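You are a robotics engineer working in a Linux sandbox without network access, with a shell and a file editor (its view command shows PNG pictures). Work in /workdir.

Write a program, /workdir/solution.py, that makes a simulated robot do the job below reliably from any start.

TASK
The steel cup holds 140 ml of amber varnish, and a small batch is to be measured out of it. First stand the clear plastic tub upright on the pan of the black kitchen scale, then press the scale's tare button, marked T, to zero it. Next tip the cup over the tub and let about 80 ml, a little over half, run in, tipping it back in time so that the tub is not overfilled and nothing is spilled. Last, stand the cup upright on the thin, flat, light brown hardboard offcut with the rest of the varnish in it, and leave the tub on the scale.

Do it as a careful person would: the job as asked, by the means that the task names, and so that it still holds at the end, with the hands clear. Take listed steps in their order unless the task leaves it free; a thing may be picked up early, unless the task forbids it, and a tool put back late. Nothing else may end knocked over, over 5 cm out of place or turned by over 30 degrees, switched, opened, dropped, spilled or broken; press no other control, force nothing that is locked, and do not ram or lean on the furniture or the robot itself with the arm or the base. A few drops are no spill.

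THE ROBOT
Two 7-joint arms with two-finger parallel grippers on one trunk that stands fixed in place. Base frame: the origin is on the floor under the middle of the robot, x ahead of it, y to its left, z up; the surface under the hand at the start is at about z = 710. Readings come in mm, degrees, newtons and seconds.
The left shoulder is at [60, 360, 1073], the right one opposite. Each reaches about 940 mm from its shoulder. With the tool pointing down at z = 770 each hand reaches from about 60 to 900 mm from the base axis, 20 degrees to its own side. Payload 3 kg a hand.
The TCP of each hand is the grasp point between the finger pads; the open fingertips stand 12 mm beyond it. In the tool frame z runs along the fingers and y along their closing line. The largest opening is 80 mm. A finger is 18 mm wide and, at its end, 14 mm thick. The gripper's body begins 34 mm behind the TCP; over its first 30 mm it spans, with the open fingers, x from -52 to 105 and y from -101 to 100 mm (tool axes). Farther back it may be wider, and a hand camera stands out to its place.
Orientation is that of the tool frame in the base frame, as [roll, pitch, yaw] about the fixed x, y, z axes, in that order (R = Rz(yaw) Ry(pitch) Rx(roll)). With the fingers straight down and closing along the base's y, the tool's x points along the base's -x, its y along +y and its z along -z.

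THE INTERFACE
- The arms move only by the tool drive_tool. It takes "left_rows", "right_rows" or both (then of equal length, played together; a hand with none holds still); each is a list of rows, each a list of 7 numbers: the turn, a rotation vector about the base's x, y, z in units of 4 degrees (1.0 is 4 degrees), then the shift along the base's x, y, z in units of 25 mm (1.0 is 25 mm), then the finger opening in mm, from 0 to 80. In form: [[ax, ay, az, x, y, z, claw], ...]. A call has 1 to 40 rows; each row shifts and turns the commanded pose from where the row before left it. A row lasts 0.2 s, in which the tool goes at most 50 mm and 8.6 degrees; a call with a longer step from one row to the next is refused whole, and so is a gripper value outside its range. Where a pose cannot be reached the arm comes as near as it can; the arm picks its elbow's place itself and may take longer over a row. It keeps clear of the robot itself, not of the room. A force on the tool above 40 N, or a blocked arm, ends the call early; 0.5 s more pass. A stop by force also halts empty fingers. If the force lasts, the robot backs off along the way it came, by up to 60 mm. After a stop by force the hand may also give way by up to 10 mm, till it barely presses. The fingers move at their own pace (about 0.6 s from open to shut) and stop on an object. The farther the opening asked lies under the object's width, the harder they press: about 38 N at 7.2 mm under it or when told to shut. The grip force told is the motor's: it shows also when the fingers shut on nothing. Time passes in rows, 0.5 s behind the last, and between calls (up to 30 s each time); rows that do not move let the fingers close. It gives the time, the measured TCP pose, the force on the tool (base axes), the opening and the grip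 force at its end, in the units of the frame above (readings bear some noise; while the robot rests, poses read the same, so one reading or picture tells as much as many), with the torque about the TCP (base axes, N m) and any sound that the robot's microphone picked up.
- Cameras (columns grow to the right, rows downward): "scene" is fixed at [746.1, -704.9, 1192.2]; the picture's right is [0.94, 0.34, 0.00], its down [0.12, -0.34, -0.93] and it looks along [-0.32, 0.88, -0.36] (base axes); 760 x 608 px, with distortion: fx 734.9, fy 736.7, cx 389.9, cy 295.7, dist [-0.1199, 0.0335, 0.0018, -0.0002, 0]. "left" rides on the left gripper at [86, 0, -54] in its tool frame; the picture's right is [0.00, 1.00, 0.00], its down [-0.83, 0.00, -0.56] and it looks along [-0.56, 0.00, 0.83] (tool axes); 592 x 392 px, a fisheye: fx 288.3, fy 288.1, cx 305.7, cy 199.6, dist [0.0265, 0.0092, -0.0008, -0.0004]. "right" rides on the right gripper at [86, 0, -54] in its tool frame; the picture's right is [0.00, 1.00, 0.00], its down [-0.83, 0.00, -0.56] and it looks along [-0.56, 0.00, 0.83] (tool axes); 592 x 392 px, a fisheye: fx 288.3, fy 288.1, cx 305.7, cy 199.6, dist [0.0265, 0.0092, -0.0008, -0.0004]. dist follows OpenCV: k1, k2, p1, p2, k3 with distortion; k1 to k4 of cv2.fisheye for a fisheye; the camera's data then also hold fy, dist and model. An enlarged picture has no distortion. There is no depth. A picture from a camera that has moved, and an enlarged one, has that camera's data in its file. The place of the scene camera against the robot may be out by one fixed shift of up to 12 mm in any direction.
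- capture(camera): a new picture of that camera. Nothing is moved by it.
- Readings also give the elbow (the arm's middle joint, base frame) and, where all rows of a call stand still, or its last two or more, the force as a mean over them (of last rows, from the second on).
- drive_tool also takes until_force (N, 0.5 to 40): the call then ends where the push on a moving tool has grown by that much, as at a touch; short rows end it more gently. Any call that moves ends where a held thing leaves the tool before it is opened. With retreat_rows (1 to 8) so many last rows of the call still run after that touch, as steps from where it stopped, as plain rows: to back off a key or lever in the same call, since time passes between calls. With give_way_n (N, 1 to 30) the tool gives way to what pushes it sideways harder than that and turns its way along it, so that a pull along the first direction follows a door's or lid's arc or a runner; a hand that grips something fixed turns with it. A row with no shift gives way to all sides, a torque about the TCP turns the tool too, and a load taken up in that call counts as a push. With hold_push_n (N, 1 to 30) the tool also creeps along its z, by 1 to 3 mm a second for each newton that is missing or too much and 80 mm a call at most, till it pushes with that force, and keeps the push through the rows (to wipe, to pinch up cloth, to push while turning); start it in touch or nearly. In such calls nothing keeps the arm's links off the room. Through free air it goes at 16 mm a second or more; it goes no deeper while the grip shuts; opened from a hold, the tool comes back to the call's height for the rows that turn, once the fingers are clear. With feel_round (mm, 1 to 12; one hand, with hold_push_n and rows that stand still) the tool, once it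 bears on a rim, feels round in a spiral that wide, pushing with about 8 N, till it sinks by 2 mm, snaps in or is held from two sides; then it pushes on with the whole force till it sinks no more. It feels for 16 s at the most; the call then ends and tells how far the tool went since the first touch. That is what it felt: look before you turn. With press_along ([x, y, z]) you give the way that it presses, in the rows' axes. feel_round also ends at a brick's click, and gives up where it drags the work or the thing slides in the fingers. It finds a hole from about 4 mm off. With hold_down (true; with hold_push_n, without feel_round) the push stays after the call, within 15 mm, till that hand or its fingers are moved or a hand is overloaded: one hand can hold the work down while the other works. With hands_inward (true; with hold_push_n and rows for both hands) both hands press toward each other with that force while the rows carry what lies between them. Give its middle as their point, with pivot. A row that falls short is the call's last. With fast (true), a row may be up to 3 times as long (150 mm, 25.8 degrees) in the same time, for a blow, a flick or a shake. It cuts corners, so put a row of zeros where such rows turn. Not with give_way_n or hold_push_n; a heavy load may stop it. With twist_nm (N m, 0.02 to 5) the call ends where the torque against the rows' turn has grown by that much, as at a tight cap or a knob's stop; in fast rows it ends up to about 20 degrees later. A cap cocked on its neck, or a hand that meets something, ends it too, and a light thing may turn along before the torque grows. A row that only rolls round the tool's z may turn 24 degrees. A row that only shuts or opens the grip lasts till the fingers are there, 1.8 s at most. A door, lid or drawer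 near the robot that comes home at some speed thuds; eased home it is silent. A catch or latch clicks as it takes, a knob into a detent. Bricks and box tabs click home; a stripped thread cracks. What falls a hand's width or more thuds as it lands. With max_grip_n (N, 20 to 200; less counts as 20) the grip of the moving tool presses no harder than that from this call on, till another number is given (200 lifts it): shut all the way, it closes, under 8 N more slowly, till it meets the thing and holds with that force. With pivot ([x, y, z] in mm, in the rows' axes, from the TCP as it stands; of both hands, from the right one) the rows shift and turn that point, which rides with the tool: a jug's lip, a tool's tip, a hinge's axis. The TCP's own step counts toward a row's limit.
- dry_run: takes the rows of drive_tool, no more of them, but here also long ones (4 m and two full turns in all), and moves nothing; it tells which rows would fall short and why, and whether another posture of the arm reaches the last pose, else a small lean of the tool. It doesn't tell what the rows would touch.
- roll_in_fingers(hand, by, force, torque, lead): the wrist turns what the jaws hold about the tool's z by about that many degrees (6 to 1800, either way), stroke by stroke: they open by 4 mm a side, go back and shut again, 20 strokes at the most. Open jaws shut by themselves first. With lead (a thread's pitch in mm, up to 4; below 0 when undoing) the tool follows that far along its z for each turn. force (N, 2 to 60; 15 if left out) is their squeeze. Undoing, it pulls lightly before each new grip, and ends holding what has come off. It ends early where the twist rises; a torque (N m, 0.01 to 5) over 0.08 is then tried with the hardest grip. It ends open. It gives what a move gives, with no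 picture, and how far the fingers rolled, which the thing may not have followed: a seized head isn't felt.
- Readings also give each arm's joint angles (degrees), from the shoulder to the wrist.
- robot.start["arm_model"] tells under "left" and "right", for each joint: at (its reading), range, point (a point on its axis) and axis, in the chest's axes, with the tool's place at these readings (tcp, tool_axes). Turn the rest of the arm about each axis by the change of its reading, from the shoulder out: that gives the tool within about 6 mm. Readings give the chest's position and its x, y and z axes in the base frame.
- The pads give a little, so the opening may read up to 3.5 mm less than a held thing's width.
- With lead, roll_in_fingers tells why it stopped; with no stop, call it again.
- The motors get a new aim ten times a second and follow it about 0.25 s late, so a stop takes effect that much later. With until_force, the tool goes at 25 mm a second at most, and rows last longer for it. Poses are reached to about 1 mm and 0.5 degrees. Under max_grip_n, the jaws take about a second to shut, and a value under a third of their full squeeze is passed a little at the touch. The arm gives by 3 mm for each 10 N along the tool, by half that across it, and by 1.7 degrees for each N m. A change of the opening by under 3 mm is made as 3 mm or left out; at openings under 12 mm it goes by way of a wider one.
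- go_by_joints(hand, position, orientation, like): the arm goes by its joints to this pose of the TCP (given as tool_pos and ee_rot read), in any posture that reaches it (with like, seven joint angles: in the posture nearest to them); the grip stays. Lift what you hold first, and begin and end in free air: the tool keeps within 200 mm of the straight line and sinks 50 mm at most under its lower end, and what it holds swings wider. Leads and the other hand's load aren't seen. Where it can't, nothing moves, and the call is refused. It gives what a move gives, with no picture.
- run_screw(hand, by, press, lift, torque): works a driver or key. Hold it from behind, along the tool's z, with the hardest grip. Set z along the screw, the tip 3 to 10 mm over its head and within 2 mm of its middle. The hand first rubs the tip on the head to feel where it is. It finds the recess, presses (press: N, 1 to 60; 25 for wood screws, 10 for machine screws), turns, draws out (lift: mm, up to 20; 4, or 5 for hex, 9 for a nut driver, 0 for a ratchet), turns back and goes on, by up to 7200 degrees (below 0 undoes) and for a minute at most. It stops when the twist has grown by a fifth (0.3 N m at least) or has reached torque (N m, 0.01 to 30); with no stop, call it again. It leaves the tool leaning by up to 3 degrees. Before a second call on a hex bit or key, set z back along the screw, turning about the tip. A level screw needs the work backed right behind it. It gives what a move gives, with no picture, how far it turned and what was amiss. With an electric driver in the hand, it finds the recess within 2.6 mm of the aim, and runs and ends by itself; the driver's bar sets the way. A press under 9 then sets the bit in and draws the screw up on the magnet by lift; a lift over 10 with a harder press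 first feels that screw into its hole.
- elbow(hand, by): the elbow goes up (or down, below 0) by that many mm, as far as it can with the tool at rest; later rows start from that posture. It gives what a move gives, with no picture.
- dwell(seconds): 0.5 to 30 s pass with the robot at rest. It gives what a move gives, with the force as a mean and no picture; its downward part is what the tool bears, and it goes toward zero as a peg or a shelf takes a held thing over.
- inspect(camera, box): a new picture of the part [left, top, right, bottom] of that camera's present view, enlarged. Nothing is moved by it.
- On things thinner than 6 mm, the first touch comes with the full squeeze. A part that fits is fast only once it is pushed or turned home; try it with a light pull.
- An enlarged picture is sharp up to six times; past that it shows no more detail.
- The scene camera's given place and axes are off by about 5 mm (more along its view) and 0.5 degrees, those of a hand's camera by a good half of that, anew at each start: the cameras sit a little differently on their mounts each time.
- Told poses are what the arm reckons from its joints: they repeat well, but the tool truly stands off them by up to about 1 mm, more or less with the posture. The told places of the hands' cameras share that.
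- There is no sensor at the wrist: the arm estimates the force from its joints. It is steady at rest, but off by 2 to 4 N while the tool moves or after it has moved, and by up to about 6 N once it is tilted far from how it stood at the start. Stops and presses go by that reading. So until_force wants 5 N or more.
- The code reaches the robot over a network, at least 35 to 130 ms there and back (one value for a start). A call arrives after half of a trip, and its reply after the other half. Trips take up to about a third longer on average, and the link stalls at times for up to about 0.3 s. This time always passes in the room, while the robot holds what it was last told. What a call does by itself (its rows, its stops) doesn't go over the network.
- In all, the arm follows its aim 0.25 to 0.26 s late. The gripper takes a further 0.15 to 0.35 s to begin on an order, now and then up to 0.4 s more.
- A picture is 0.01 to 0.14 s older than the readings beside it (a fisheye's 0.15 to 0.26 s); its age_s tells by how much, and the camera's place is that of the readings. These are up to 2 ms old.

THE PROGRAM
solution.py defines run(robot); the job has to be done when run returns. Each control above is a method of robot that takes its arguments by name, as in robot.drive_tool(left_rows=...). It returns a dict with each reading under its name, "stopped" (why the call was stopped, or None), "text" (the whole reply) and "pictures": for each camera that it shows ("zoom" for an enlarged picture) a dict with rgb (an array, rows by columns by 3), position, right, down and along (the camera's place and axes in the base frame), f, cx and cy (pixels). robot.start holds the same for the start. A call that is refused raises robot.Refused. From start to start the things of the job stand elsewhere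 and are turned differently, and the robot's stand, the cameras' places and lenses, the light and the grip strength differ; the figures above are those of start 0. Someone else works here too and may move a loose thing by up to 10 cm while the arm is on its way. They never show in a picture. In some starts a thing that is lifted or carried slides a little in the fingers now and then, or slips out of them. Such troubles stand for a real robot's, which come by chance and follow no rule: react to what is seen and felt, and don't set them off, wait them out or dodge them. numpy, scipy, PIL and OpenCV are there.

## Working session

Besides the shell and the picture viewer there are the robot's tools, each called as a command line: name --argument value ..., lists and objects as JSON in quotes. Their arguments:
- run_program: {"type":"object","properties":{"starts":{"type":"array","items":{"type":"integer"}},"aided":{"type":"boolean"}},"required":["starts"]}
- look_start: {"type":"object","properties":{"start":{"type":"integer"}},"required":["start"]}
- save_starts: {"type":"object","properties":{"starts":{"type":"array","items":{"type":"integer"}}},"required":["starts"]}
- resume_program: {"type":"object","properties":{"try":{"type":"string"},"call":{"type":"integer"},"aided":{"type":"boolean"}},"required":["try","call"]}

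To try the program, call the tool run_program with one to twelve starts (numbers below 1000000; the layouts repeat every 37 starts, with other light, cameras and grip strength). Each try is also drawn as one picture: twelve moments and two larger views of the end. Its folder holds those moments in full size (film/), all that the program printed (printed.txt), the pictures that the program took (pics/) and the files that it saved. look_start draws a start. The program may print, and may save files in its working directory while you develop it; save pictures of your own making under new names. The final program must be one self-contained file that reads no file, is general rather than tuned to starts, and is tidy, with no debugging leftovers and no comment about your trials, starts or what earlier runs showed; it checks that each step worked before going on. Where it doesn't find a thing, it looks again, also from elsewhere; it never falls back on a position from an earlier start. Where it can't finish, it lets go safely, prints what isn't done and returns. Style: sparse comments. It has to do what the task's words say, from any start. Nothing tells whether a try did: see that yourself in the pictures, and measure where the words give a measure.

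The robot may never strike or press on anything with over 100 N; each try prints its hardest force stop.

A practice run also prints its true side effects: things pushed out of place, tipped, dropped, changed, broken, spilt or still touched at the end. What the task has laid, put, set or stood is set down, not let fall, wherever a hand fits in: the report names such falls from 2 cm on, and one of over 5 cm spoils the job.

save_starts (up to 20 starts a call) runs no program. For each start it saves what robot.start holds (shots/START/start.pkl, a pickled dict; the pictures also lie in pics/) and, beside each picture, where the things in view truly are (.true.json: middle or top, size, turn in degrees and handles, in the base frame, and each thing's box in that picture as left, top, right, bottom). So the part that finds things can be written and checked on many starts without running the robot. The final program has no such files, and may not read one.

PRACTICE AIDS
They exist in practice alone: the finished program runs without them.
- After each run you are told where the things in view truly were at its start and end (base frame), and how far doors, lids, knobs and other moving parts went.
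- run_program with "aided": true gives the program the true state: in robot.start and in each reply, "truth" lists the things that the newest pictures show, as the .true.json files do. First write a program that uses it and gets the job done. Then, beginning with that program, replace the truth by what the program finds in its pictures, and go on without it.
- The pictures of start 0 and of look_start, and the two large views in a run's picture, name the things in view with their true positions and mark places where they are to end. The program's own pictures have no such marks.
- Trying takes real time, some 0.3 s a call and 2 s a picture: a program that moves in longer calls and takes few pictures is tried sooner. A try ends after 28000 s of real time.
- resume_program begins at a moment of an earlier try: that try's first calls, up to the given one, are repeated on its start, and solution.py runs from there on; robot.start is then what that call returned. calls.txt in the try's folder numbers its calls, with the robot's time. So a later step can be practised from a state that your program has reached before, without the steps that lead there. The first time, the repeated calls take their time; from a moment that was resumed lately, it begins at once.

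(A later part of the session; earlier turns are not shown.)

run_program --starts '[111,112,113,114,115,117,119,123,126,128,130,132]'

```text
start 111: the program ran to its end; ended at 240 s after 188 calls; force stops 0; side effects: none; picture: runs/033_start111/film.png
truly, at the start (base frame, mm): clear plastic tub middle [478.0, -98.0, 732.0], turned 102.0 degrees; kitchen scale pan top [718.0, 70.0, 728.0], turned -90.0 degrees; kitchen scale tare button middle [614.0, 15.0, 729.0], slid to -0.0 (shut 0.0, open 2.0); steel varnish cup middle [593.0, -76.0, 742.0], turned 2.0 degrees; hardboard offcut middle [322.0, 162.0, 712.0], turned -140.0 degrees; vice jaw middle [532.0, 350.0, 780.0], slid to 0.0 (shut 0.0, open 80.0); paint brush middle [780.0, 310.0, 718.0], turned -177.0 degrees; kitchen scale middle [700.0, 70.0, 719.0], turned -90.0 degrees; vice screw bar middle [532.0, 425.0, 756.0], turned to 0.0 degrees (shut 0.0, open 200.0); lid middle [900.0, 60.0, 829.0], turned -90.0 degrees; oil can middle [950.0, 220.0, 803.0], turned -120.0 degrees; soldering iron middle [727.0, -155.0, 752.0], turned 180.0 degrees; reel of solder middle [685.0, -65.0, 725.0], turned -180.0 degrees; tin of insulating varnish middle [900.0, 60.0, 768.0], turned -90.0 degrees; soldering station switch middle [743.0, -312.0, 744.0], turned to -22.0 degrees (shut -22.0, open 22.0); soldering iron rest middle [740.0, -155.0, 737.0], turned 180.0 degrees
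truly, at the end (base frame, mm): clear plastic tub middle [718.0, 69.0, 750.0], turned 87.0 degrees; kitchen scale pan top [718.0, 70.0, 728.0], turned -90.0 degrees; kitchen scale tare button middle [614.0, 15.0, 729.0], slid to -0.0 (shut 0.0, open 2.0); steel varnish cup middle [331.0, 159.0, 745.0], turned 2.0 degrees; hardboard offcut middle [322.0, 162.0, 712.0], turned -140.0 degrees; vice jaw middle [532.0, 350.0, 780.0], slid to 0.0 (shut 0.0, open 80.0); vice screw bar middle [532.0, 425.0, 756.0], turned to 0.0 degrees (shut 0.0, open 200.0); cotton rag middle [573.0, -433.0, 715.0], its own corners [[658.0, -333.0, 711.0], [481.0, -339.0, 714.0], [482.0, -531.0, 713.0], [665.0, -529.0, 712.0]], 87% lying open; lab oven heat dial middle [572.0, 740.0, 972.0], turned to -0.0 degrees (shut 0.0, open 270.0); red test prod middle [655.0, -510.0, 718.0], turned 180.0 degrees; wire brush middle [548.0, -738.0, 724.0], turned -94.0 degrees
truly, parts that move: kitchen scale tare button slides from 0 (shut) to 2 (open) mm: -0 at the start, -0 to 1.5 on the way, -0 at the end; vice jaw slides from 0 (shut) to 80 (open) mm: 0 at the start, 0 to 0 on the way, 0 at the end; vice screw bar turns from 0 (shut) to 200 (open) degrees: 0 at the start, 0 to 0 on the way, 0 at the end; soldering station switch turns from -22 (shut) to 22 (open) degrees: -22 at the start, -22 to -22 on the way, -22 at the end; lab oven heat dial turns from 0 (shut) to 270 (open) degrees: -0 at the start, -0 to -0 on the way, -0 at the end
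Done: the tub holds 92 g, about 71 ml.

start 112: the program ran to its end; ended at 225 s after 189 calls; force stops 0; side effects: none; picture: runs/033_start112/film.png
truly, at the start (base frame, mm): clear plastic tub middle [530.0, -260.0, 732.0], turned -134.0 degrees; kitchen scale pan top [768.0, 70.0, 728.0], turned -90.0 degrees; kitchen scale tare button middle [664.0, 15.0, 729.0], slid to -0.0 (shut 0.0, open 2.0); steel varnish cup middle [492.0, -35.0, 742.0], turned 149.0 degrees; hardboard offcut middle [310.0, 105.0, 712.0], turned 87.0 degrees; vice jaw middle [582.0, 350.0, 780.0], slid to 0.0 (shut 0.0, open 80.0); soldering station switch middle [793.0, -312.0, 744.0], turned to -22.0 degrees (shut -22.0, open 22.0); cotton rag middle [623.0, -433.0, 715.0], its own corners [[708.0, -333.0, 711.0], [531.0, -339.0, 714.0], [532.0, -531.0, 713.0], [714.0, -530.0, 712.0]], 87% lying open; soldering iron middle [777.0, -155.0, 752.0], turned 180.0 degrees; kitchen scale middle [750.0, 70.0, 719.0], turned -90.0 degrees; soldering station middle [870.0, -280.0, 752.0], turned 180.0 degrees; soldering iron rest middle [790.0, -155.0, 737.0], turned 180.0 degrees; reel of solder middle [735.0, -65.0, 725.0], turned 180.0 degrees; vice screw bar middle [582.0, 425.0, 756.0], turned to 0.0 degrees (shut 0.0, open 200.0)
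truly, at the end (base frame, mm): clear plastic tub middle [764.0, 68.0, 750.0], turned -146.0 degrees; kitchen scale pan top [768.0, 70.0, 728.0], turned -90.0 degrees; kitchen scale tare button middle [664.0, 15.0, 729.0], slid to -0.0 (shut 0.0, open 2.0); steel varnish cup middle [301.0, 99.0, 745.0], turned 148.0 degrees; hardboard offcut middle [310.0, 105.0, 712.0], turned 87.0 degrees; vice jaw middle [582.0, 350.0, 780.0], slid to 0.0 (shut 0.0, open 80.0); vice screw bar middle [582.0, 425.0, 756.0], turned to 0.0 degrees (shut 0.0, open 200.0); cotton rag middle [623.0, -433.0, 715.0], its own corners [[708.0, -333.0, 711.0], [531.0, -339.0, 714.0], [532.0, -531.0, 713.0], [714.0, -530.0, 712.0]], 87% lying open; red test prod middle [705.0, -510.0, 718.0], turned 180.0 degrees
truly, parts that move: kitchen scale tare button slides from 0 (shut) to 2 (open) mm: -0 at the start, -0 to 1.4 on the way, -0 at the end; vice jaw slides from 0 (shut) to 80 (open) mm: 0 at the start, 0 to 0 on the way, 0 at the end; soldering station switch turns from -22 (shut) to 22 (open) degrees: -22 at the start, -22 to -22 on the way, -22 at the end; vice screw bar turns from 0 (shut) to 200 (open) degrees: 0 at the start, 0 to 0 on the way, 0 at the end
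Done: the tub holds 92 g, about 71 ml.

start 113: the program ran to its end; ended at 207 s after 174 calls; force stops 0; side effects: none; picture: runs/033_start113/film.png
truly, at the start (base frame, mm): clear plastic tub middle [552.0, -112.0, 732.0], turned -64.0 degrees; kitchen scale pan top [768.0, 120.0, 728.0], turned -90.0 degrees; kitchen scale tare button middle [664.0, 65.0, 729.0], slid to -0.0 (shut 0.0, open 2.0); steel varnish cup middle [514.0, 15.0, 742.0], turned -177.0 degrees; hardboard offcut middle [332.0, 210.0, 712.0], turned -126.0 degrees; vice jaw middle [582.0, 400.0, 780.0], slid to 0.0 (shut 0.0, open 80.0); vice screw bar middle [582.0, 475.0, 756.0], turned to 0.0 degrees (shut 0.0, open 200.0); cotton rag middle [623.0, -383.0, 715.0], its own corners [[708.0, -283.0, 711.0], [531.0, -289.0, 714.0], [532.0, -481.0, 713.0], [714.0, -480.0, 712.0]], 87% lying open; kitchen scale middle [750.0, 120.0, 719.0], turned -90.0 degrees; reel of solder middle [735.0, -15.0, 725.0], turned 180.0 degrees; soldering iron middle [777.0, -105.0, 752.0], turned 180.0 degrees; soldering station switch middle [793.0, -262.0, 744.0], turned to -22.0 degrees (shut -22.0, open 22.0); soldering iron rest middle [790.0, -105.0, 737.0], turned 180.0 degrees; paint brush middle [830.0, 360.0, 718.0], turned -177.0 degrees; soldering station middle [870.0, -230.0, 752.0], turned 180.0 degrees
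truly, at the end (base frame, mm): clear plastic tub middle [766.0, 118.0, 750.0], turned -79.0 degrees; kitchen scale pan top [768.0, 120.0, 728.0], turned -90.0 degrees; kitchen scale tare button middle [664.0, 65.0, 729.0], slid to -0.0 (shut 0.0, open 2.0); steel varnish cup middle [338.0, 209.0, 745.0], turned -176.0 degrees; hardboard offcut middle [332.0, 210.0, 712.0], turned -126.0 degrees; vice jaw middle [582.0, 400.0, 780.0], slid to 0.0 (shut 0.0, open 80.0); cotton rag middle [623.0, -383.0, 715.0], its own corners [[708.0, -283.0, 711.0], [531.0, -289.0, 714.0], [532.0, -481.0, 713.0], [714.0, -480.0, 712.0]], 87% lying open; wire brush middle [598.0, -689.0, 724.0], turned -94.0 degrees; red test prod middle [705.0, -460.0, 718.0], turned 180.0 degrees
truly, parts that move: kitchen scale tare button slides from 0 (shut) to 2 (open) mm: -0 at the start, -0 to 1.4 on the way, -0 at the end; vice jaw slides from 0 (shut) to 80 (open) mm: 0 at the start, 0 to 0 on the way, 0 at the end; vice screw bar turns from 0 (shut) to 200 (open) degrees: 0 at the start, 0 to 0 on the way, 0 at the end; soldering station switch turns from -22 (shut) to 22 (open) degrees: -22 at the start, -22 to -22 on the way, -22 at the end; lab oven heat dial turns from 0 (shut) to 270 (open) degrees: -0 at the start, -0 to -0 on the way, -0 at the end
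Done: the tub holds 92 g, about 71 ml.

start 114: the program ran to its end; ended at 284 s after 219 calls; force stops 0; side effects: none; picture: runs/033_start114/film.png
truly, at the start (base frame, mm): clear plastic tub middle [574.0, -195.0, 732.0], turned -29.0 degrees; kitchen scale pan top [718.0, 120.0, 728.0], turned -90.0 degrees; kitchen scale tare button middle [614.0, 65.0, 729.0], slid to -0.0 (shut 0.0, open 2.0); steel varnish cup middle [459.0, 32.0, 742.0], turned 90.0 degrees; hardboard offcut middle [306.0, 173.0, 712.0], turned -5.0 degrees; kitchen scale middle [700.0, 120.0, 719.0], turned -90.0 degrees; vice jaw middle [532.0, 400.0, 780.0], slid to 0.0 (shut 0.0, open 80.0); lid middle [900.0, 110.0, 829.0], turned -90.0 degrees; reel of solder middle [685.0, -15.0, 725.0], turned 180.0 degrees; paint brush middle [780.0, 360.0, 718.0], turned -177.0 degrees; tin of insulating varnish middle [900.0, 110.0, 768.0], turned -90.0 degrees; vice screw bar middle [532.0, 475.0, 756.0], turned to 0.0 degrees (shut 0.0, open 200.0); oil can middle [950.0, 270.0, 803.0], turned -120.0 degrees; cotton rag middle [573.0, -383.0, 715.0], its own corners [[658.0, -283.0, 711.0], [481.0, -289.0, 714.0], [482.0, -481.0, 713.0], [664.0, -479.0, 712.0]], 87% lying open; soldering station switch middle [743.0, -262.0, 744.0], turned to -22.0 degrees (shut -22.0, open 22.0); soldering iron middle [727.0, -105.0, 752.0], turned 180.0 degrees
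truly, at the end (base frame, mm): clear plastic tub middle [715.0, 117.0, 750.0], turned -64.0 degrees; kitchen scale pan top [718.0, 120.0, 728.0], turned -90.0 degrees; kitchen scale tare button middle [614.0, 65.0, 729.0], slid to -0.0 (shut 0.0, open 2.0); steel varnish cup middle [301.0, 182.0, 745.0], turned 88.0 degrees; hardboard offcut middle [306.0, 173.0, 712.0], turned -5.0 degrees; vice jaw middle [532.0, 400.0, 780.0], slid to 0.0 (shut 0.0, open 80.0); vice screw bar middle [532.0, 475.0, 756.0], turned to 0.0 degrees (shut 0.0, open 200.0); cotton rag middle [573.0, -383.0, 715.0], its own corners [[658.0, -283.0, 711.0], [481.0, -289.0, 714.0], [482.0, -481.0, 713.0], [664.0, -479.0, 712.0]], 87% lying open; lab oven heat dial middle [572.0, 790.0, 972.0], turned to -0.0 degrees (shut 0.0, open 270.0); red test prod middle [655.0, -460.0, 718.0], turned 180.0 degrees; wire brush middle [548.0, -689.0, 724.0], turned -94.0 degrees; growler switch middle [668.0, -696.0, 744.0], turned to -22.0 degrees (shut -22.0, open 22.0)
truly, parts that move: kitchen scale tare button slides from 0 (shut) to 2 (open) mm: -0 at the start, -0 to 1.6 on the way, -0 at the end; vice jaw slides from 0 (shut) to 80 (open) mm: 0 at the start, 0 to 0 on the way, 0 at the end; vice screw bar turns from 0 (shut) to 200 (open) degrees: 0 at the start, 0 to 0 on the way, 0 at the end; soldering station switch turns from -22 (shut) to 22 (open) degrees: -22 at the start, -22 to -22 on the way, -22 at the end; lab oven heat dial turns from 0 (shut) to 270 (open) degrees: -0 at the start, -0 to -0 on the way, -0 at the end; growler switch turns from -22 (shut) to 22 (open) degrees: -22 at the start, -22 to -22 on the way, -22 at the end
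Done: the tub holds 92 g, about 71 ml.

start 115: the program ran to its end; ended at 253 s after 205 calls; force stops 0; side effects: none; picture: runs/033_start115/film.png
truly, at the start (base frame, mm): clear plastic tub middle [530.0, -165.0, 732.0], turned 75.0 degrees; kitchen scale pan top [718.0, 70.0, 728.0], turned -90.0 degrees; kitchen scale tare button middle [614.0, 15.0, 729.0], slid to -0.0 (shut 0.0, open 2.0); steel varnish cup middle [451.0, -33.0, 742.0], turned 118.0 degrees; hardboard offcut middle [329.0, 150.0, 712.0], turned 59.0 degrees; vice jaw middle [532.0, 350.0, 780.0], slid to 0.0 (shut 0.0, open 80.0); vice screw bar middle [532.0, 425.0, 756.0], turned to 0.0 degrees (shut 0.0, open 200.0); paint brush middle [780.0, 310.0, 718.0], turned -177.0 degrees; reel of solder middle [685.0, -65.0, 725.0], turned 180.0 degrees; soldering iron middle [727.0, -155.0, 752.0], turned 180.0 degrees; kitchen scale middle [700.0, 70.0, 719.0], turned -90.0 degrees; soldering iron rest middle [740.0, -155.0, 737.0], turned 180.0 degrees; soldering station switch middle [743.0, -312.0, 744.0], turned to -22.0 degrees (shut -22.0, open 22.0); lid middle [900.0, 60.0, 829.0], turned -90.0 degrees; cotton rag middle [573.0, -433.0, 715.0], its own corners [[658.0, -333.0, 711.0], [481.0, -339.0, 714.0], [482.0, -531.0, 713.0], [664.0, -529.0, 712.0]], 87% lying open; oil can middle [950.0, 220.0, 803.0], turned -120.0 degrees
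truly, at the end (base frame, mm): clear plastic tub middle [715.0, 68.0, 750.0], turned 47.0 degrees; kitchen scale pan top [718.0, 70.0, 728.0], turned -90.0 degrees; kitchen scale tare button middle [614.0, 15.0, 729.0], slid to -0.0 (shut 0.0, open 2.0); steel varnish cup middle [321.0, 147.0, 745.0], turned 117.0 degrees; hardboard offcut middle [329.0, 150.0, 712.0], turned 59.0 degrees; vice jaw middle [532.0, 350.0, 780.0], slid to 0.0 (shut 0.0, open 80.0); vice screw bar middle [532.0, 425.0, 756.0], turned to 0.0 degrees (shut 0.0, open 200.0); cotton rag middle [573.0, -433.0, 715.0], its own corners [[658.0, -333.0, 711.0], [481.0, -339.0, 714.0], [482.0, -531.0, 713.0], [664.0, -529.0, 712.0]], 87% lying open; lab oven heat dial middle [572.0, 740.0, 972.0], turned to -0.0 degrees (shut 0.0, open 270.0); red test prod middle [655.0, -510.0, 718.0], turned 180.0 degrees; wire brush middle [548.0, -739.0, 724.0], turned -94.0 degrees
truly, parts that move: kitchen scale tare button slides from 0 (shut) to 2 (open) mm: -0 at the start, -0 to 1.6 on the way, -0 at the end; vice jaw slides from 0 (shut) to 80 (open) mm: 0 at the start, 0 to 0 on the way, 0 at the end; vice screw bar turns from 0 (shut) to 200 (open) degrees: 0 at the start, 0 to 0 on the way, 0 at the end; soldering station switch turns from -22 (shut) to 22 (open) degrees: -22 at the start, -22 to -22 on the way, -22 at the end; lab oven heat dial turns from 0 (shut) to 270 (open) degrees: -0 at the start, -0 to -0 on the way, -0 at the end
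Done: the tub holds 92 g, about 71 ml.

start 117: the program ran to its end; ended at 263 s after 213 calls; force stops 0; side effects: none; picture: runs/033_start117/film.png
truly, at the start (base frame, mm): clear plastic tub middle [464.0, -296.0, 732.0], turned -154.0 degrees; kitchen scale pan top [718.0, 20.0, 728.0], turned -90.0 degrees; kitchen scale tare button middle [614.0, -35.0, 729.0], slid to -0.0 (shut 0.0, open 2.0); steel varnish cup middle [465.0, -113.0, 742.0], turned -83.0 degrees; hardboard offcut middle [330.0, 43.0, 712.0], turned 77.0 degrees; soldering station switch middle [743.0, -362.0, 744.0], turned to -22.0 degrees (shut -22.0, open 22.0); cotton rag middle [573.0, -483.0, 715.0], its own corners [[658.0, -383.0, 711.0], [481.0, -389.0, 714.0], [482.0, -581.0, 713.0], [664.0, -579.0, 712.0]], 87% lying open; soldering station middle [820.0, -330.0, 752.0], turned 180.0 degrees; soldering iron middle [727.0, -205.0, 752.0], turned 180.0 degrees; red test prod middle [655.0, -560.0, 718.0], turned 180.0 degrees; soldering iron rest middle [740.0, -205.0, 737.0], turned 180.0 degrees; vice jaw middle [532.0, 300.0, 780.0], slid to 0.0 (shut 0.0, open 80.0); reel of solder middle [685.0, -115.0, 725.0], turned 180.0 degrees
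truly, at the end (base frame, mm): clear plastic tub middle [717.0, 19.0, 750.0], turned 174.0 degrees; kitchen scale pan top [718.0, 20.0, 728.0], turned -90.0 degrees; kitchen scale tare button middle [614.0, -35.0, 729.0], slid to -0.0 (shut 0.0, open 2.0); steel varnish cup middle [319.0, 40.0, 745.0], turned -84.0 degrees; hardboard offcut middle [330.0, 43.0, 712.0], turned 77.0 degrees; vice screw bar middle [532.0, 375.0, 756.0], turned to 0.0 degrees (shut 0.0, open 200.0); vice jaw middle [532.0, 300.0, 780.0], slid to 0.0 (shut 0.0, open 80.0); lab oven heat dial middle [572.0, 690.0, 972.0], turned to -0.0 degrees (shut 0.0, open 270.0); cotton rag middle [573.0, -483.0, 715.0], its own corners [[658.0, -383.0, 711.0], [481.0, -389.0, 714.0], [482.0, -581.0, 713.0], [664.0, -579.0, 712.0]], 87% lying open; red test prod middle [655.0, -560.0, 718.0], turned 180.0 degrees; soldering station switch middle [743.0, -362.0, 744.0], turned to -22.0 degrees (shut -22.0, open 22.0)
truly, parts that move: kitchen scale tare button slides from 0 (shut) to 2 (open) mm: -0 at the start, -0 to 1.4 on the way, -0 at the end; soldering station switch turns from -22 (shut) to 22 (open) degrees: -22 at the start, -22 to -22 on the way, -22 at the end; vice jaw slides from 0 (shut) to 80 (open) mm: 0 at the start, 0 to 0 on the way, 0 at the end; vice screw bar turns from 0 (shut) to 200 (open) degrees: 0 at the start, 0 to 0 on the way, 0 at the end; lab oven heat dial turns from 0 (shut) to 270 (open) degrees: -0 at the start, -0 to -0 on the way, -0 at the end
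Done: the tub holds 92 g, about 71 ml.

start 119: the program ran to its end; ended at 249 s after 197 calls; force stops 0; side effects: none; picture: runs/033_start119/film.png
truly, at the start (base frame, mm): clear plastic tub middle [522.0, -257.0, 732.0], turned -175.0 degrees; kitchen scale pan top [718.0, 20.0, 728.0], turned -90.0 degrees; kitchen scale tare button middle [614.0, -35.0, 729.0], slid to -0.0 (shut 0.0, open 2.0); steel varnish cup middle [519.0, -49.0, 742.0], turned 4.0 degrees; hardboard offcut middle [300.0, 201.0, 712.0], turned 52.0 degrees; vice jaw middle [532.0, 300.0, 780.0], slid to 0.0 (shut 0.0, open 80.0); cotton rag middle [573.0, -483.0, 715.0], its own corners [[658.0, -383.0, 711.0], [481.0, -389.0, 714.0], [482.0, -581.0, 713.0], [665.0, -579.0, 712.0]], 87% lying open; kitchen scale middle [700.0, 20.0, 719.0], turned -90.0 degrees; soldering station switch middle [743.0, -362.0, 744.0], turned to -22.0 degrees (shut -22.0, open 22.0); vice screw bar middle [532.0, 375.0, 756.0], turned to 0.0 degrees (shut 0.0, open 200.0); paint brush middle [780.0, 260.0, 718.0], turned -177.0 degrees; red test prod middle [655.0, -560.0, 718.0], turned 180.0 degrees; reel of solder middle [685.0, -115.0, 725.0], turned -180.0 degrees; soldering iron middle [727.0, -205.0, 752.0], turned 180.0 degrees; lid middle [900.0, 10.0, 829.0], turned -90.0 degrees; soldering station middle [820.0, -330.0, 752.0], turned 180.0 degrees
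truly, at the end (base frame, mm): clear plastic tub middle [714.0, 22.0, 750.0], turned 177.0 degrees; kitchen scale pan top [718.0, 20.0, 728.0], turned -90.0 degrees; kitchen scale tare button middle [614.0, -35.0, 729.0], slid to -0.0 (shut 0.0, open 2.0); steel varnish cup middle [290.0, 202.0, 745.0], turned 6.0 degrees; hardboard offcut middle [300.0, 201.0, 712.0], turned 52.0 degrees; vice screw bar middle [532.0, 375.0, 756.0], turned to 0.0 degrees (shut 0.0, open 200.0); vice jaw middle [532.0, 300.0, 780.0], slid to 0.0 (shut 0.0, open 80.0); cotton rag middle [573.0, -483.0, 715.0], its own corners [[658.0, -383.0, 711.0], [481.0, -389.0, 714.0], [482.0, -581.0, 713.0], [665.0, -579.0, 712.0]], 87% lying open; red test prod middle [655.0, -560.0, 718.0], turned 180.0 degrees; soldering station switch middle [743.0, -362.0, 744.0], turned to -22.0 degrees (shut -22.0, open 22.0)
truly, parts that move: kitchen scale tare button slides from 0 (shut) to 2 (open) mm: -0 at the start, -0 to 1.4 on the way, -0 at the end; vice jaw slides from 0 (shut) to 80 (open) mm: 0 at the start, 0 to 0 on the way, 0 at the end; soldering station switch turns from -22 (shut) to 22 (open) degrees: -22 at the start, -22 to -22 on the way, -22 at the end; vice screw bar turns from 0 (shut) to 200 (open) degrees: 0 at the start, 0 to 0 on the way, 0 at the end
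Done: the tub holds 92 g, about 71 ml.

start 123: the program ran to its end; ended at 227 s after 185 calls; force stops 0; side effects: none; picture: runs/033_start123/film.png
truly, at the start (base frame, mm): clear plastic tub middle [556.0, -43.0, 732.0], turned -51.0 degrees; kitchen scale pan top [768.0, 120.0, 728.0], turned -90.0 degrees; kitchen scale tare button middle [664.0, 65.0, 729.0], slid to -0.0 (shut 0.0, open 2.0); steel varnish cup middle [550.0, 77.0, 742.0], turned 176.0 degrees; hardboard offcut middle [336.0, -20.0, 712.0], turned -121.0 degrees; cotton rag middle [623.0, -383.0, 715.0], its own corners [[708.0, -283.0, 711.0], [531.0, -289.0, 714.0], [532.0, -481.0, 713.0], [715.0, -479.0, 712.0]], 87% lying open; vice jaw middle [582.0, 400.0, 780.0], slid to 0.0 (shut 0.0, open 80.0); soldering station switch middle [793.0, -262.0, 744.0], turned to -22.0 degrees (shut -22.0, open 22.0); kitchen scale middle [750.0, 120.0, 719.0], turned -90.0 degrees; red test prod middle [705.0, -460.0, 718.0], turned 180.0 degrees; soldering iron middle [777.0, -105.0, 752.0], turned 180.0 degrees; vice screw bar middle [582.0, 475.0, 756.0], turned to 0.0 degrees (shut 0.0, open 200.0); soldering iron rest middle [790.0, -105.0, 737.0], turned 180.0 degrees; soldering station middle [870.0, -230.0, 752.0], turned 180.0 degrees
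truly, at the end (base frame, mm): clear plastic tub middle [767.0, 120.0, 750.0], turned -65.0 degrees; kitchen scale pan top [768.0, 120.0, 728.0], turned -90.0 degrees; kitchen scale tare button middle [664.0, 65.0, 729.0], slid to -0.0 (shut 0.0, open 2.0); steel varnish cup middle [346.0, -19.0, 745.0], turned 176.0 degrees; hardboard offcut middle [336.0, -20.0, 712.0], turned -121.0 degrees; vice jaw middle [582.0, 400.0, 780.0], slid to 0.0 (shut 0.0, open 80.0); vice screw bar middle [582.0, 475.0, 756.0], turned to 0.0 degrees (shut 0.0, open 200.0); cotton rag middle [623.0, -383.0, 715.0], its own corners [[708.0, -283.0, 711.0], [531.0, -289.0, 714.0], [532.0, -481.0, 713.0], [715.0, -479.0, 712.0]], 87% lying open; wire brush middle [598.0, -688.0, 724.0], turned -94.0 degrees; red test prod middle [705.0, -460.0, 718.0], turned 180.0 degrees
truly, parts that move: kitchen scale tare button slides from 0 (shut) to 2 (open) mm: -0 at the start, -0 to 1.6 on the way, -0 at the end; vice jaw slides from 0 (shut) to 80 (open) mm: 0 at the start, 0 to 0 on the way, 0 at the end; soldering station switch turns from -22 (shut) to 22 (open) degrees: -22 at the start, -22 to -22 on the way, -22 at the end; vice screw bar turns from 0 (shut) to 200 (open) degrees: 0 at the start, 0 to 0 on the way, 0 at the end
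Done: the tub holds 92 g, about 71 ml.

start 126: the program ran to its end; ended at 238 s after 188 calls; force stops 0; side effects: none; picture: runs/033_start126/film.png
truly, at the start (base frame, mm): clear plastic tub middle [449.0, -217.0, 732.0], turned 8.0 degrees; kitchen scale pan top [718.0, 70.0, 728.0], turned -90.0 degrees; kitchen scale tare button middle [614.0, 15.0, 729.0], slid to -0.0 (shut 0.0, open 2.0); steel varnish cup middle [459.0, -53.0, 742.0], turned -150.0 degrees; hardboard offcut middle [261.0, 41.0, 712.0], turned 29.0 degrees; cotton rag middle [573.0, -433.0, 715.0], its own corners [[658.0, -333.0, 711.0], [481.0, -339.0, 714.0], [482.0, -531.0, 713.0], [664.0, -529.0, 712.0]], 87% lying open; soldering station switch middle [743.0, -312.0, 744.0], turned to -22.0 degrees (shut -22.0, open 22.0); vice jaw middle [532.0, 350.0, 780.0], slid to 0.0 (shut 0.0, open 80.0); red test prod middle [655.0, -510.0, 718.0], turned 180.0 degrees; soldering station middle [820.0, -280.0, 752.0], turned 180.0 degrees; soldering iron middle [727.0, -155.0, 752.0], turned 180.0 degrees; vice screw bar middle [532.0, 425.0, 756.0], turned to 0.0 degrees (shut 0.0, open 200.0); soldering iron rest middle [740.0, -155.0, 737.0], turned 180.0 degrees; kitchen scale middle [700.0, 70.0, 719.0], turned -90.0 degrees
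truly, at the end (base frame, mm): clear plastic tub middle [717.0, 69.0, 750.0], turned -4.0 degrees; kitchen scale pan top [718.0, 70.0, 728.0], turned -90.0 degrees; kitchen scale tare button middle [614.0, 15.0, 729.0], slid to -0.0 (shut 0.0, open 2.0); steel varnish cup middle [252.0, 44.0, 745.0], turned -148.0 degrees; hardboard offcut middle [261.0, 41.0, 712.0], turned 29.0 degrees; vice jaw middle [532.0, 350.0, 780.0], slid to 0.0 (shut 0.0, open 80.0); vice screw bar middle [532.0, 425.0, 756.0], turned to 0.0 degrees (shut 0.0, open 200.0); cotton rag middle [573.0, -433.0, 715.0], its own corners [[658.0, -333.0, 711.0], [481.0, -339.0, 714.0], [482.0, -531.0, 713.0], [664.0, -529.0, 712.0]], 87% lying open; red test prod middle [655.0, -510.0, 718.0], turned 180.0 degrees; wire brush middle [548.0, -739.0, 724.0], turned -94.0 degrees
truly, parts that move: kitchen scale tare button slides from 0 (shut) to 2 (open) mm: -0 at the start, -0 to 1.5 on the way, -0 at the end; soldering station switch turns from -22 (shut) to 22 (open) degrees: -22 at the start, -22 to -22 on the way, -22 at the end; vice jaw slides from 0 (shut) to 80 (open) mm: 0 at the start, 0 to 0 on the way, 0 at the end; vice screw bar turns from 0 (shut) to 200 (open) degrees: 0 at the start, 0 to 0 on the way, 0 at the end
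Done: the tub holds 93 g, about 72 ml.

start 128: the program ran to its end; ended at 212 s after 176 calls; force stops 0; side effects: none; picture: runs/033_start128/film.png
truly, at the start (base frame, mm): clear plastic tub middle [506.0, -115.0, 732.0], turned -70.0 degrees; kitchen scale pan top [718.0, 70.0, 728.0], turned -90.0 degrees; kitchen scale tare button middle [614.0, 15.0, 729.0], slid to -0.0 (shut 0.0, open 2.0); steel varnish cup middle [442.0, 19.0, 742.0], turned 9.0 degrees; hardboard offcut middle [293.0, -62.0, 712.0], turned -149.0 degrees; vice jaw middle [532.0, 350.0, 780.0], slid to 0.0 (shut 0.0, open 80.0); vice screw bar middle [532.0, 425.0, 756.0], turned to 0.0 degrees (shut 0.0, open 200.0); kitchen scale middle [700.0, 70.0, 719.0], turned -90.0 degrees; cotton rag middle [573.0, -433.0, 715.0], its own corners [[658.0, -333.0, 711.0], [481.0, -339.0, 714.0], [482.0, -531.0, 713.0], [664.0, -529.0, 712.0]], 87% lying open; soldering station switch middle [743.0, -312.0, 744.0], turned to -22.0 degrees (shut -22.0, open 22.0); paint brush middle [780.0, 310.0, 718.0], turned -177.0 degrees; red test prod middle [655.0, -510.0, 718.0], turned 180.0 degrees; soldering station middle [820.0, -280.0, 752.0], turned 180.0 degrees; soldering iron middle [727.0, -155.0, 752.0], turned 180.0 degrees; reel of solder middle [685.0, -65.0, 725.0], turned 180.0 degrees; soldering iron rest middle [740.0, -155.0, 737.0], turned 180.0 degrees
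truly, at the end (base frame, mm): clear plastic tub middle [713.0, 69.0, 750.0], turned -82.0 degrees; kitchen scale pan top [718.0, 70.0, 728.0], turned -90.0 degrees; kitchen scale tare button middle [614.0, 15.0, 729.0], slid to -0.0 (shut 0.0, open 2.0); steel varnish cup middle [302.0, -68.0, 745.0], turned 9.0 degrees; hardboard offcut middle [293.0, -62.0, 712.0], turned -149.0 degrees; vice jaw middle [532.0, 350.0, 780.0], slid to 0.0 (shut 0.0, open 80.0); vice screw bar middle [532.0, 425.0, 756.0], turned to 0.0 degrees (shut 0.0, open 200.0); cotton rag middle [573.0, -433.0, 715.0], its own corners [[658.0, -333.0, 711.0], [481.0, -339.0, 714.0], [482.0, -531.0, 713.0], [664.0, -529.0, 712.0]], 87% lying open; lab oven heat dial middle [572.0, 740.0, 972.0], turned to -0.0 degrees (shut 0.0, open 270.0); red test prod middle [655.0, -510.0, 718.0], turned 180.0 degrees; wire brush middle [548.0, -739.0, 724.0], turned -94.0 degrees
truly, parts that move: kitchen scale tare button slides from 0 (shut) to 2 (open) mm: -0 at the start, -0 to 1.6 on the way, -0 at the end; vice jaw slides from 0 (shut) to 80 (open) mm: 0 at the start, 0 to 0 on the way, 0 at the end; vice screw bar turns from 0 (shut) to 200 (open) degrees: 0 at the start, 0 to 0 on the way, 0 at the end; soldering station switch turns from -22 (shut) to 22 (open) degrees: -22 at the start, -22 to -22 on the way, -22 at the end; lab oven heat dial turns from 0 (shut) to 270 (open) degrees: -0 at the start, -0 to -0 on the way, -0 at the end
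Done: the tub holds 92 g, about 71 ml.

start 130: the program ran to its end; ended at 274 s after 215 calls; force stops 0; side effects: none; picture: runs/033_start130/film.png
truly, at the start (base frame, mm): clear plastic tub middle [509.0, -134.0, 732.0], turned 161.0 degrees; kitchen scale pan top [768.0, 70.0, 728.0], turned -90.0 degrees; kitchen scale tare button middle [664.0, 15.0, 729.0], slid to -0.0 (shut 0.0, open 2.0); steel varnish cup middle [554.0, 14.0, 742.0], turned -112.0 degrees; hardboard offcut middle [340.0, -18.0, 712.0], turned -82.0 degrees; cotton rag middle [623.0, -433.0, 715.0], its own corners [[708.0, -333.0, 711.0], [531.0, -339.0, 714.0], [532.0, -531.0, 713.0], [715.0, -529.0, 712.0]], 87% lying open; vice jaw middle [582.0, 350.0, 780.0], slid to 0.0 (shut 0.0, open 80.0); soldering station switch middle [793.0, -312.0, 744.0], turned to -22.0 degrees (shut -22.0, open 22.0); vice screw bar middle [582.0, 425.0, 756.0], turned to 0.0 degrees (shut 0.0, open 200.0); reel of solder middle [735.0, -65.0, 725.0], turned -180.0 degrees; soldering iron middle [777.0, -155.0, 752.0], turned 180.0 degrees; kitchen scale middle [750.0, 70.0, 719.0], turned -90.0 degrees; soldering iron rest middle [790.0, -155.0, 737.0], turned 180.0 degrees
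truly, at the end (base frame, mm): clear plastic tub middle [767.0, 68.0, 750.0], turned 102.0 degrees; kitchen scale pan top [768.0, 70.0, 728.0], turned -90.0 degrees; kitchen scale tare button middle [664.0, 15.0, 729.0], slid to -0.0 (shut 0.0, open 2.0); steel varnish cup middle [347.0, -13.0, 745.0], turned -113.0 degrees; hardboard offcut middle [340.0, -18.0, 712.0], turned -82.0 degrees; vice jaw middle [582.0, 350.0, 780.0], slid to 0.0 (shut 0.0, open 80.0); vice screw bar middle [582.0, 425.0, 756.0], turned to 0.0 degrees (shut 0.0, open 200.0); cotton rag middle [623.0, -433.0, 715.0], its own corners [[708.0, -333.0, 711.0], [531.0, -339.0, 714.0], [532.0, -531.0, 713.0], [715.0, -529.0, 712.0]], 87% lying open; lab oven heat dial middle [622.0, 740.0, 972.0], turned to -0.0 degrees (shut 0.0, open 270.0); red test prod middle [705.0, -510.0, 718.0], turned 180.0 degrees; wire brush middle [598.0, -738.0, 724.0], turned -94.0 degrees
truly, parts that move: kitchen scale tare button slides from 0 (shut) to 2 (open) mm: -0 at the start, -0 to 1.4 on the way, -0 at the end; vice jaw slides from 0 (shut) to 80 (open) mm: 0 at the start, 0 to 0 on the way, 0 at the end; soldering station switch turns from -22 (shut) to 22 (open) degrees: -22 at the start, -22 to -22 on the way, -22 at the end; vice screw bar turns from 0 (shut) to 200 (open) degrees: 0 at the start, 0 to 0 on the way, 0 at the end; lab oven heat dial turns from 0 (shut) to 270 (open) degrees: -0 at the start, -0 to -0 on the way, -0 at the end
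Done: the tub holds 92 g, about 71 ml.

start 132: the program ran to its end; ended at 233 s after 190 calls; force stops 0; side effects: none; picture: runs/033_start132/film.png
truly, at the start (base frame, mm): clear plastic tub middle [444.0, -199.0, 732.0], turned 85.0 degrees; kitchen scale pan top [718.0, 120.0, 728.0], turned -90.0 degrees; kitchen scale tare button middle [614.0, 65.0, 729.0], slid to -0.0 (shut 0.0, open 2.0); steel varnish cup middle [488.0, -18.0, 742.0], turned -158.0 degrees; hardboard offcut middle [278.0, 319.0, 712.0], turned -43.0 degrees; vice jaw middle [532.0, 400.0, 780.0], slid to 0.0 (shut 0.0, open 80.0); soldering station switch middle [743.0, -262.0, 744.0], turned to -22.0 degrees (shut -22.0, open 22.0); soldering iron middle [727.0, -105.0, 752.0], turned 180.0 degrees; vice screw bar middle [532.0, 475.0, 756.0], turned to 0.0 degrees (shut 0.0, open 200.0); kitchen scale middle [700.0, 120.0, 719.0], turned -90.0 degrees; soldering iron rest middle [740.0, -105.0, 737.0], turned 180.0 degrees; soldering station middle [820.0, -230.0, 752.0], turned 180.0 degrees; cotton rag middle [573.0, -383.0, 715.0], its own corners [[658.0, -283.0, 711.0], [481.0, -289.0, 714.0], [482.0, -481.0, 713.0], [664.0, -479.0, 712.0]], 87% lying open; reel of solder middle [685.0, -15.0, 725.0], turned 180.0 degrees; paint brush middle [780.0, 360.0, 718.0], turned -177.0 degrees; lid middle [900.0, 110.0, 829.0], turned -90.0 degrees
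truly, at the end (base frame, mm): clear plastic tub middle [726.0, 126.0, 750.0], turned 73.0 degrees; kitchen scale pan top [718.0, 120.0, 728.0], turned -90.0 degrees; kitchen scale tare button middle [614.0, 65.0, 729.0], slid to -0.0 (shut 0.0, open 2.0); steel varnish cup middle [489.0, -19.0, 742.0], turned -158.0 degrees; hardboard offcut middle [278.0, 319.0, 712.0], turned -43.0 degrees; vice jaw middle [532.0, 400.0, 780.0], slid to 0.0 (shut 0.0, open 80.0); vice screw bar middle [532.0, 475.0, 756.0], turned to 0.0 degrees (shut 0.0, open 200.0); cotton rag middle [573.0, -383.0, 715.0], its own corners [[658.0, -283.0, 711.0], [481.0, -289.0, 714.0], [482.0, -481.0, 713.0], [664.0, -479.0, 712.0]], 87% lying open; red test prod middle [655.0, -460.0, 718.0], turned 180.0 degrees; wire brush middle [548.0, -689.0, 724.0], turned -94.0 degrees; growler switch middle [668.0, -696.0, 744.0], turned to -22.0 degrees (shut -22.0, open 22.0)
truly, parts that move: kitchen scale tare button slides from 0 (shut) to 2 (open) mm: -0 at the start, -0 to 1.6 on the way, -0 at the end; vice jaw slides from 0 (shut) to 80 (open) mm: 0 at the start, 0 to 0 on the way, 0 at the end; soldering station switch turns from -22 (shut) to 22 (open) degrees: -22 at the start, -22 to -22 on the way, -22 at the end; vice screw bar turns from 0 (shut) to 200 (open) degrees: 0 at the start, 0 to 0 on the way, 0 at the end; growler switch turns from -22 (shut) to 22 (open) degrees: -22 at the start, -22 to -22 on the way, -22 at the end
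Not done: standing the cup on the offcut (the left hand fell short with the cup).
```

```bash
cd /workdir; wc -l dev/main.py; cat runs/033_start132/calls.txt | tail -40; cat runs/033_start132/printed.txt
```

```text
892 dev/main.py
151 170.6 s drive_tool
152 172.0 s dwell
153 172.1 s inspect
154 173.6 s drive_tool
155 177.2 s dwell
156 178.6 s dwell
157 178.6 s inspect
158 179.5 s drive_tool
159 181.3 s drive_tool
160 182.9 s drive_tool
161 187.5 s dwell
162 188.8 s dwell
163 188.9 s inspect
164 190.4 s dwell
165 190.5 s inspect
166 194.1 s drive_tool
167 195.7 s drive_tool
168 202.2 s drive_tool
169 203.2 s drive_tool
170 204.0 s drive_tool
171 204.8 s drive_tool
172 205.6 s drive_tool
173 206.3 s drive_tool
174 207.1 s drive_tool
175 207.9 s drive_tool
176 208.7 s drive_tool
177 209.5 s drive_tool
178 210.3 s drive_tool
179 211.1 s drive_tool
180 211.9 s drive_tool
181 212.7 s drive_tool
182 213.5 s drive_tool
183 214.3 s drive_tool
184 219.5 s drive_tool
185 221.9 s drive_tool
186 224.6 s drive_tool
187 226.2 s drive_tool
188 227.9 s drive_tool
189 229.1 s drive_tool
190 232.9 s drive_tool
Not done: standing the cup on the offcut (the left hand fell short with the cup).
```

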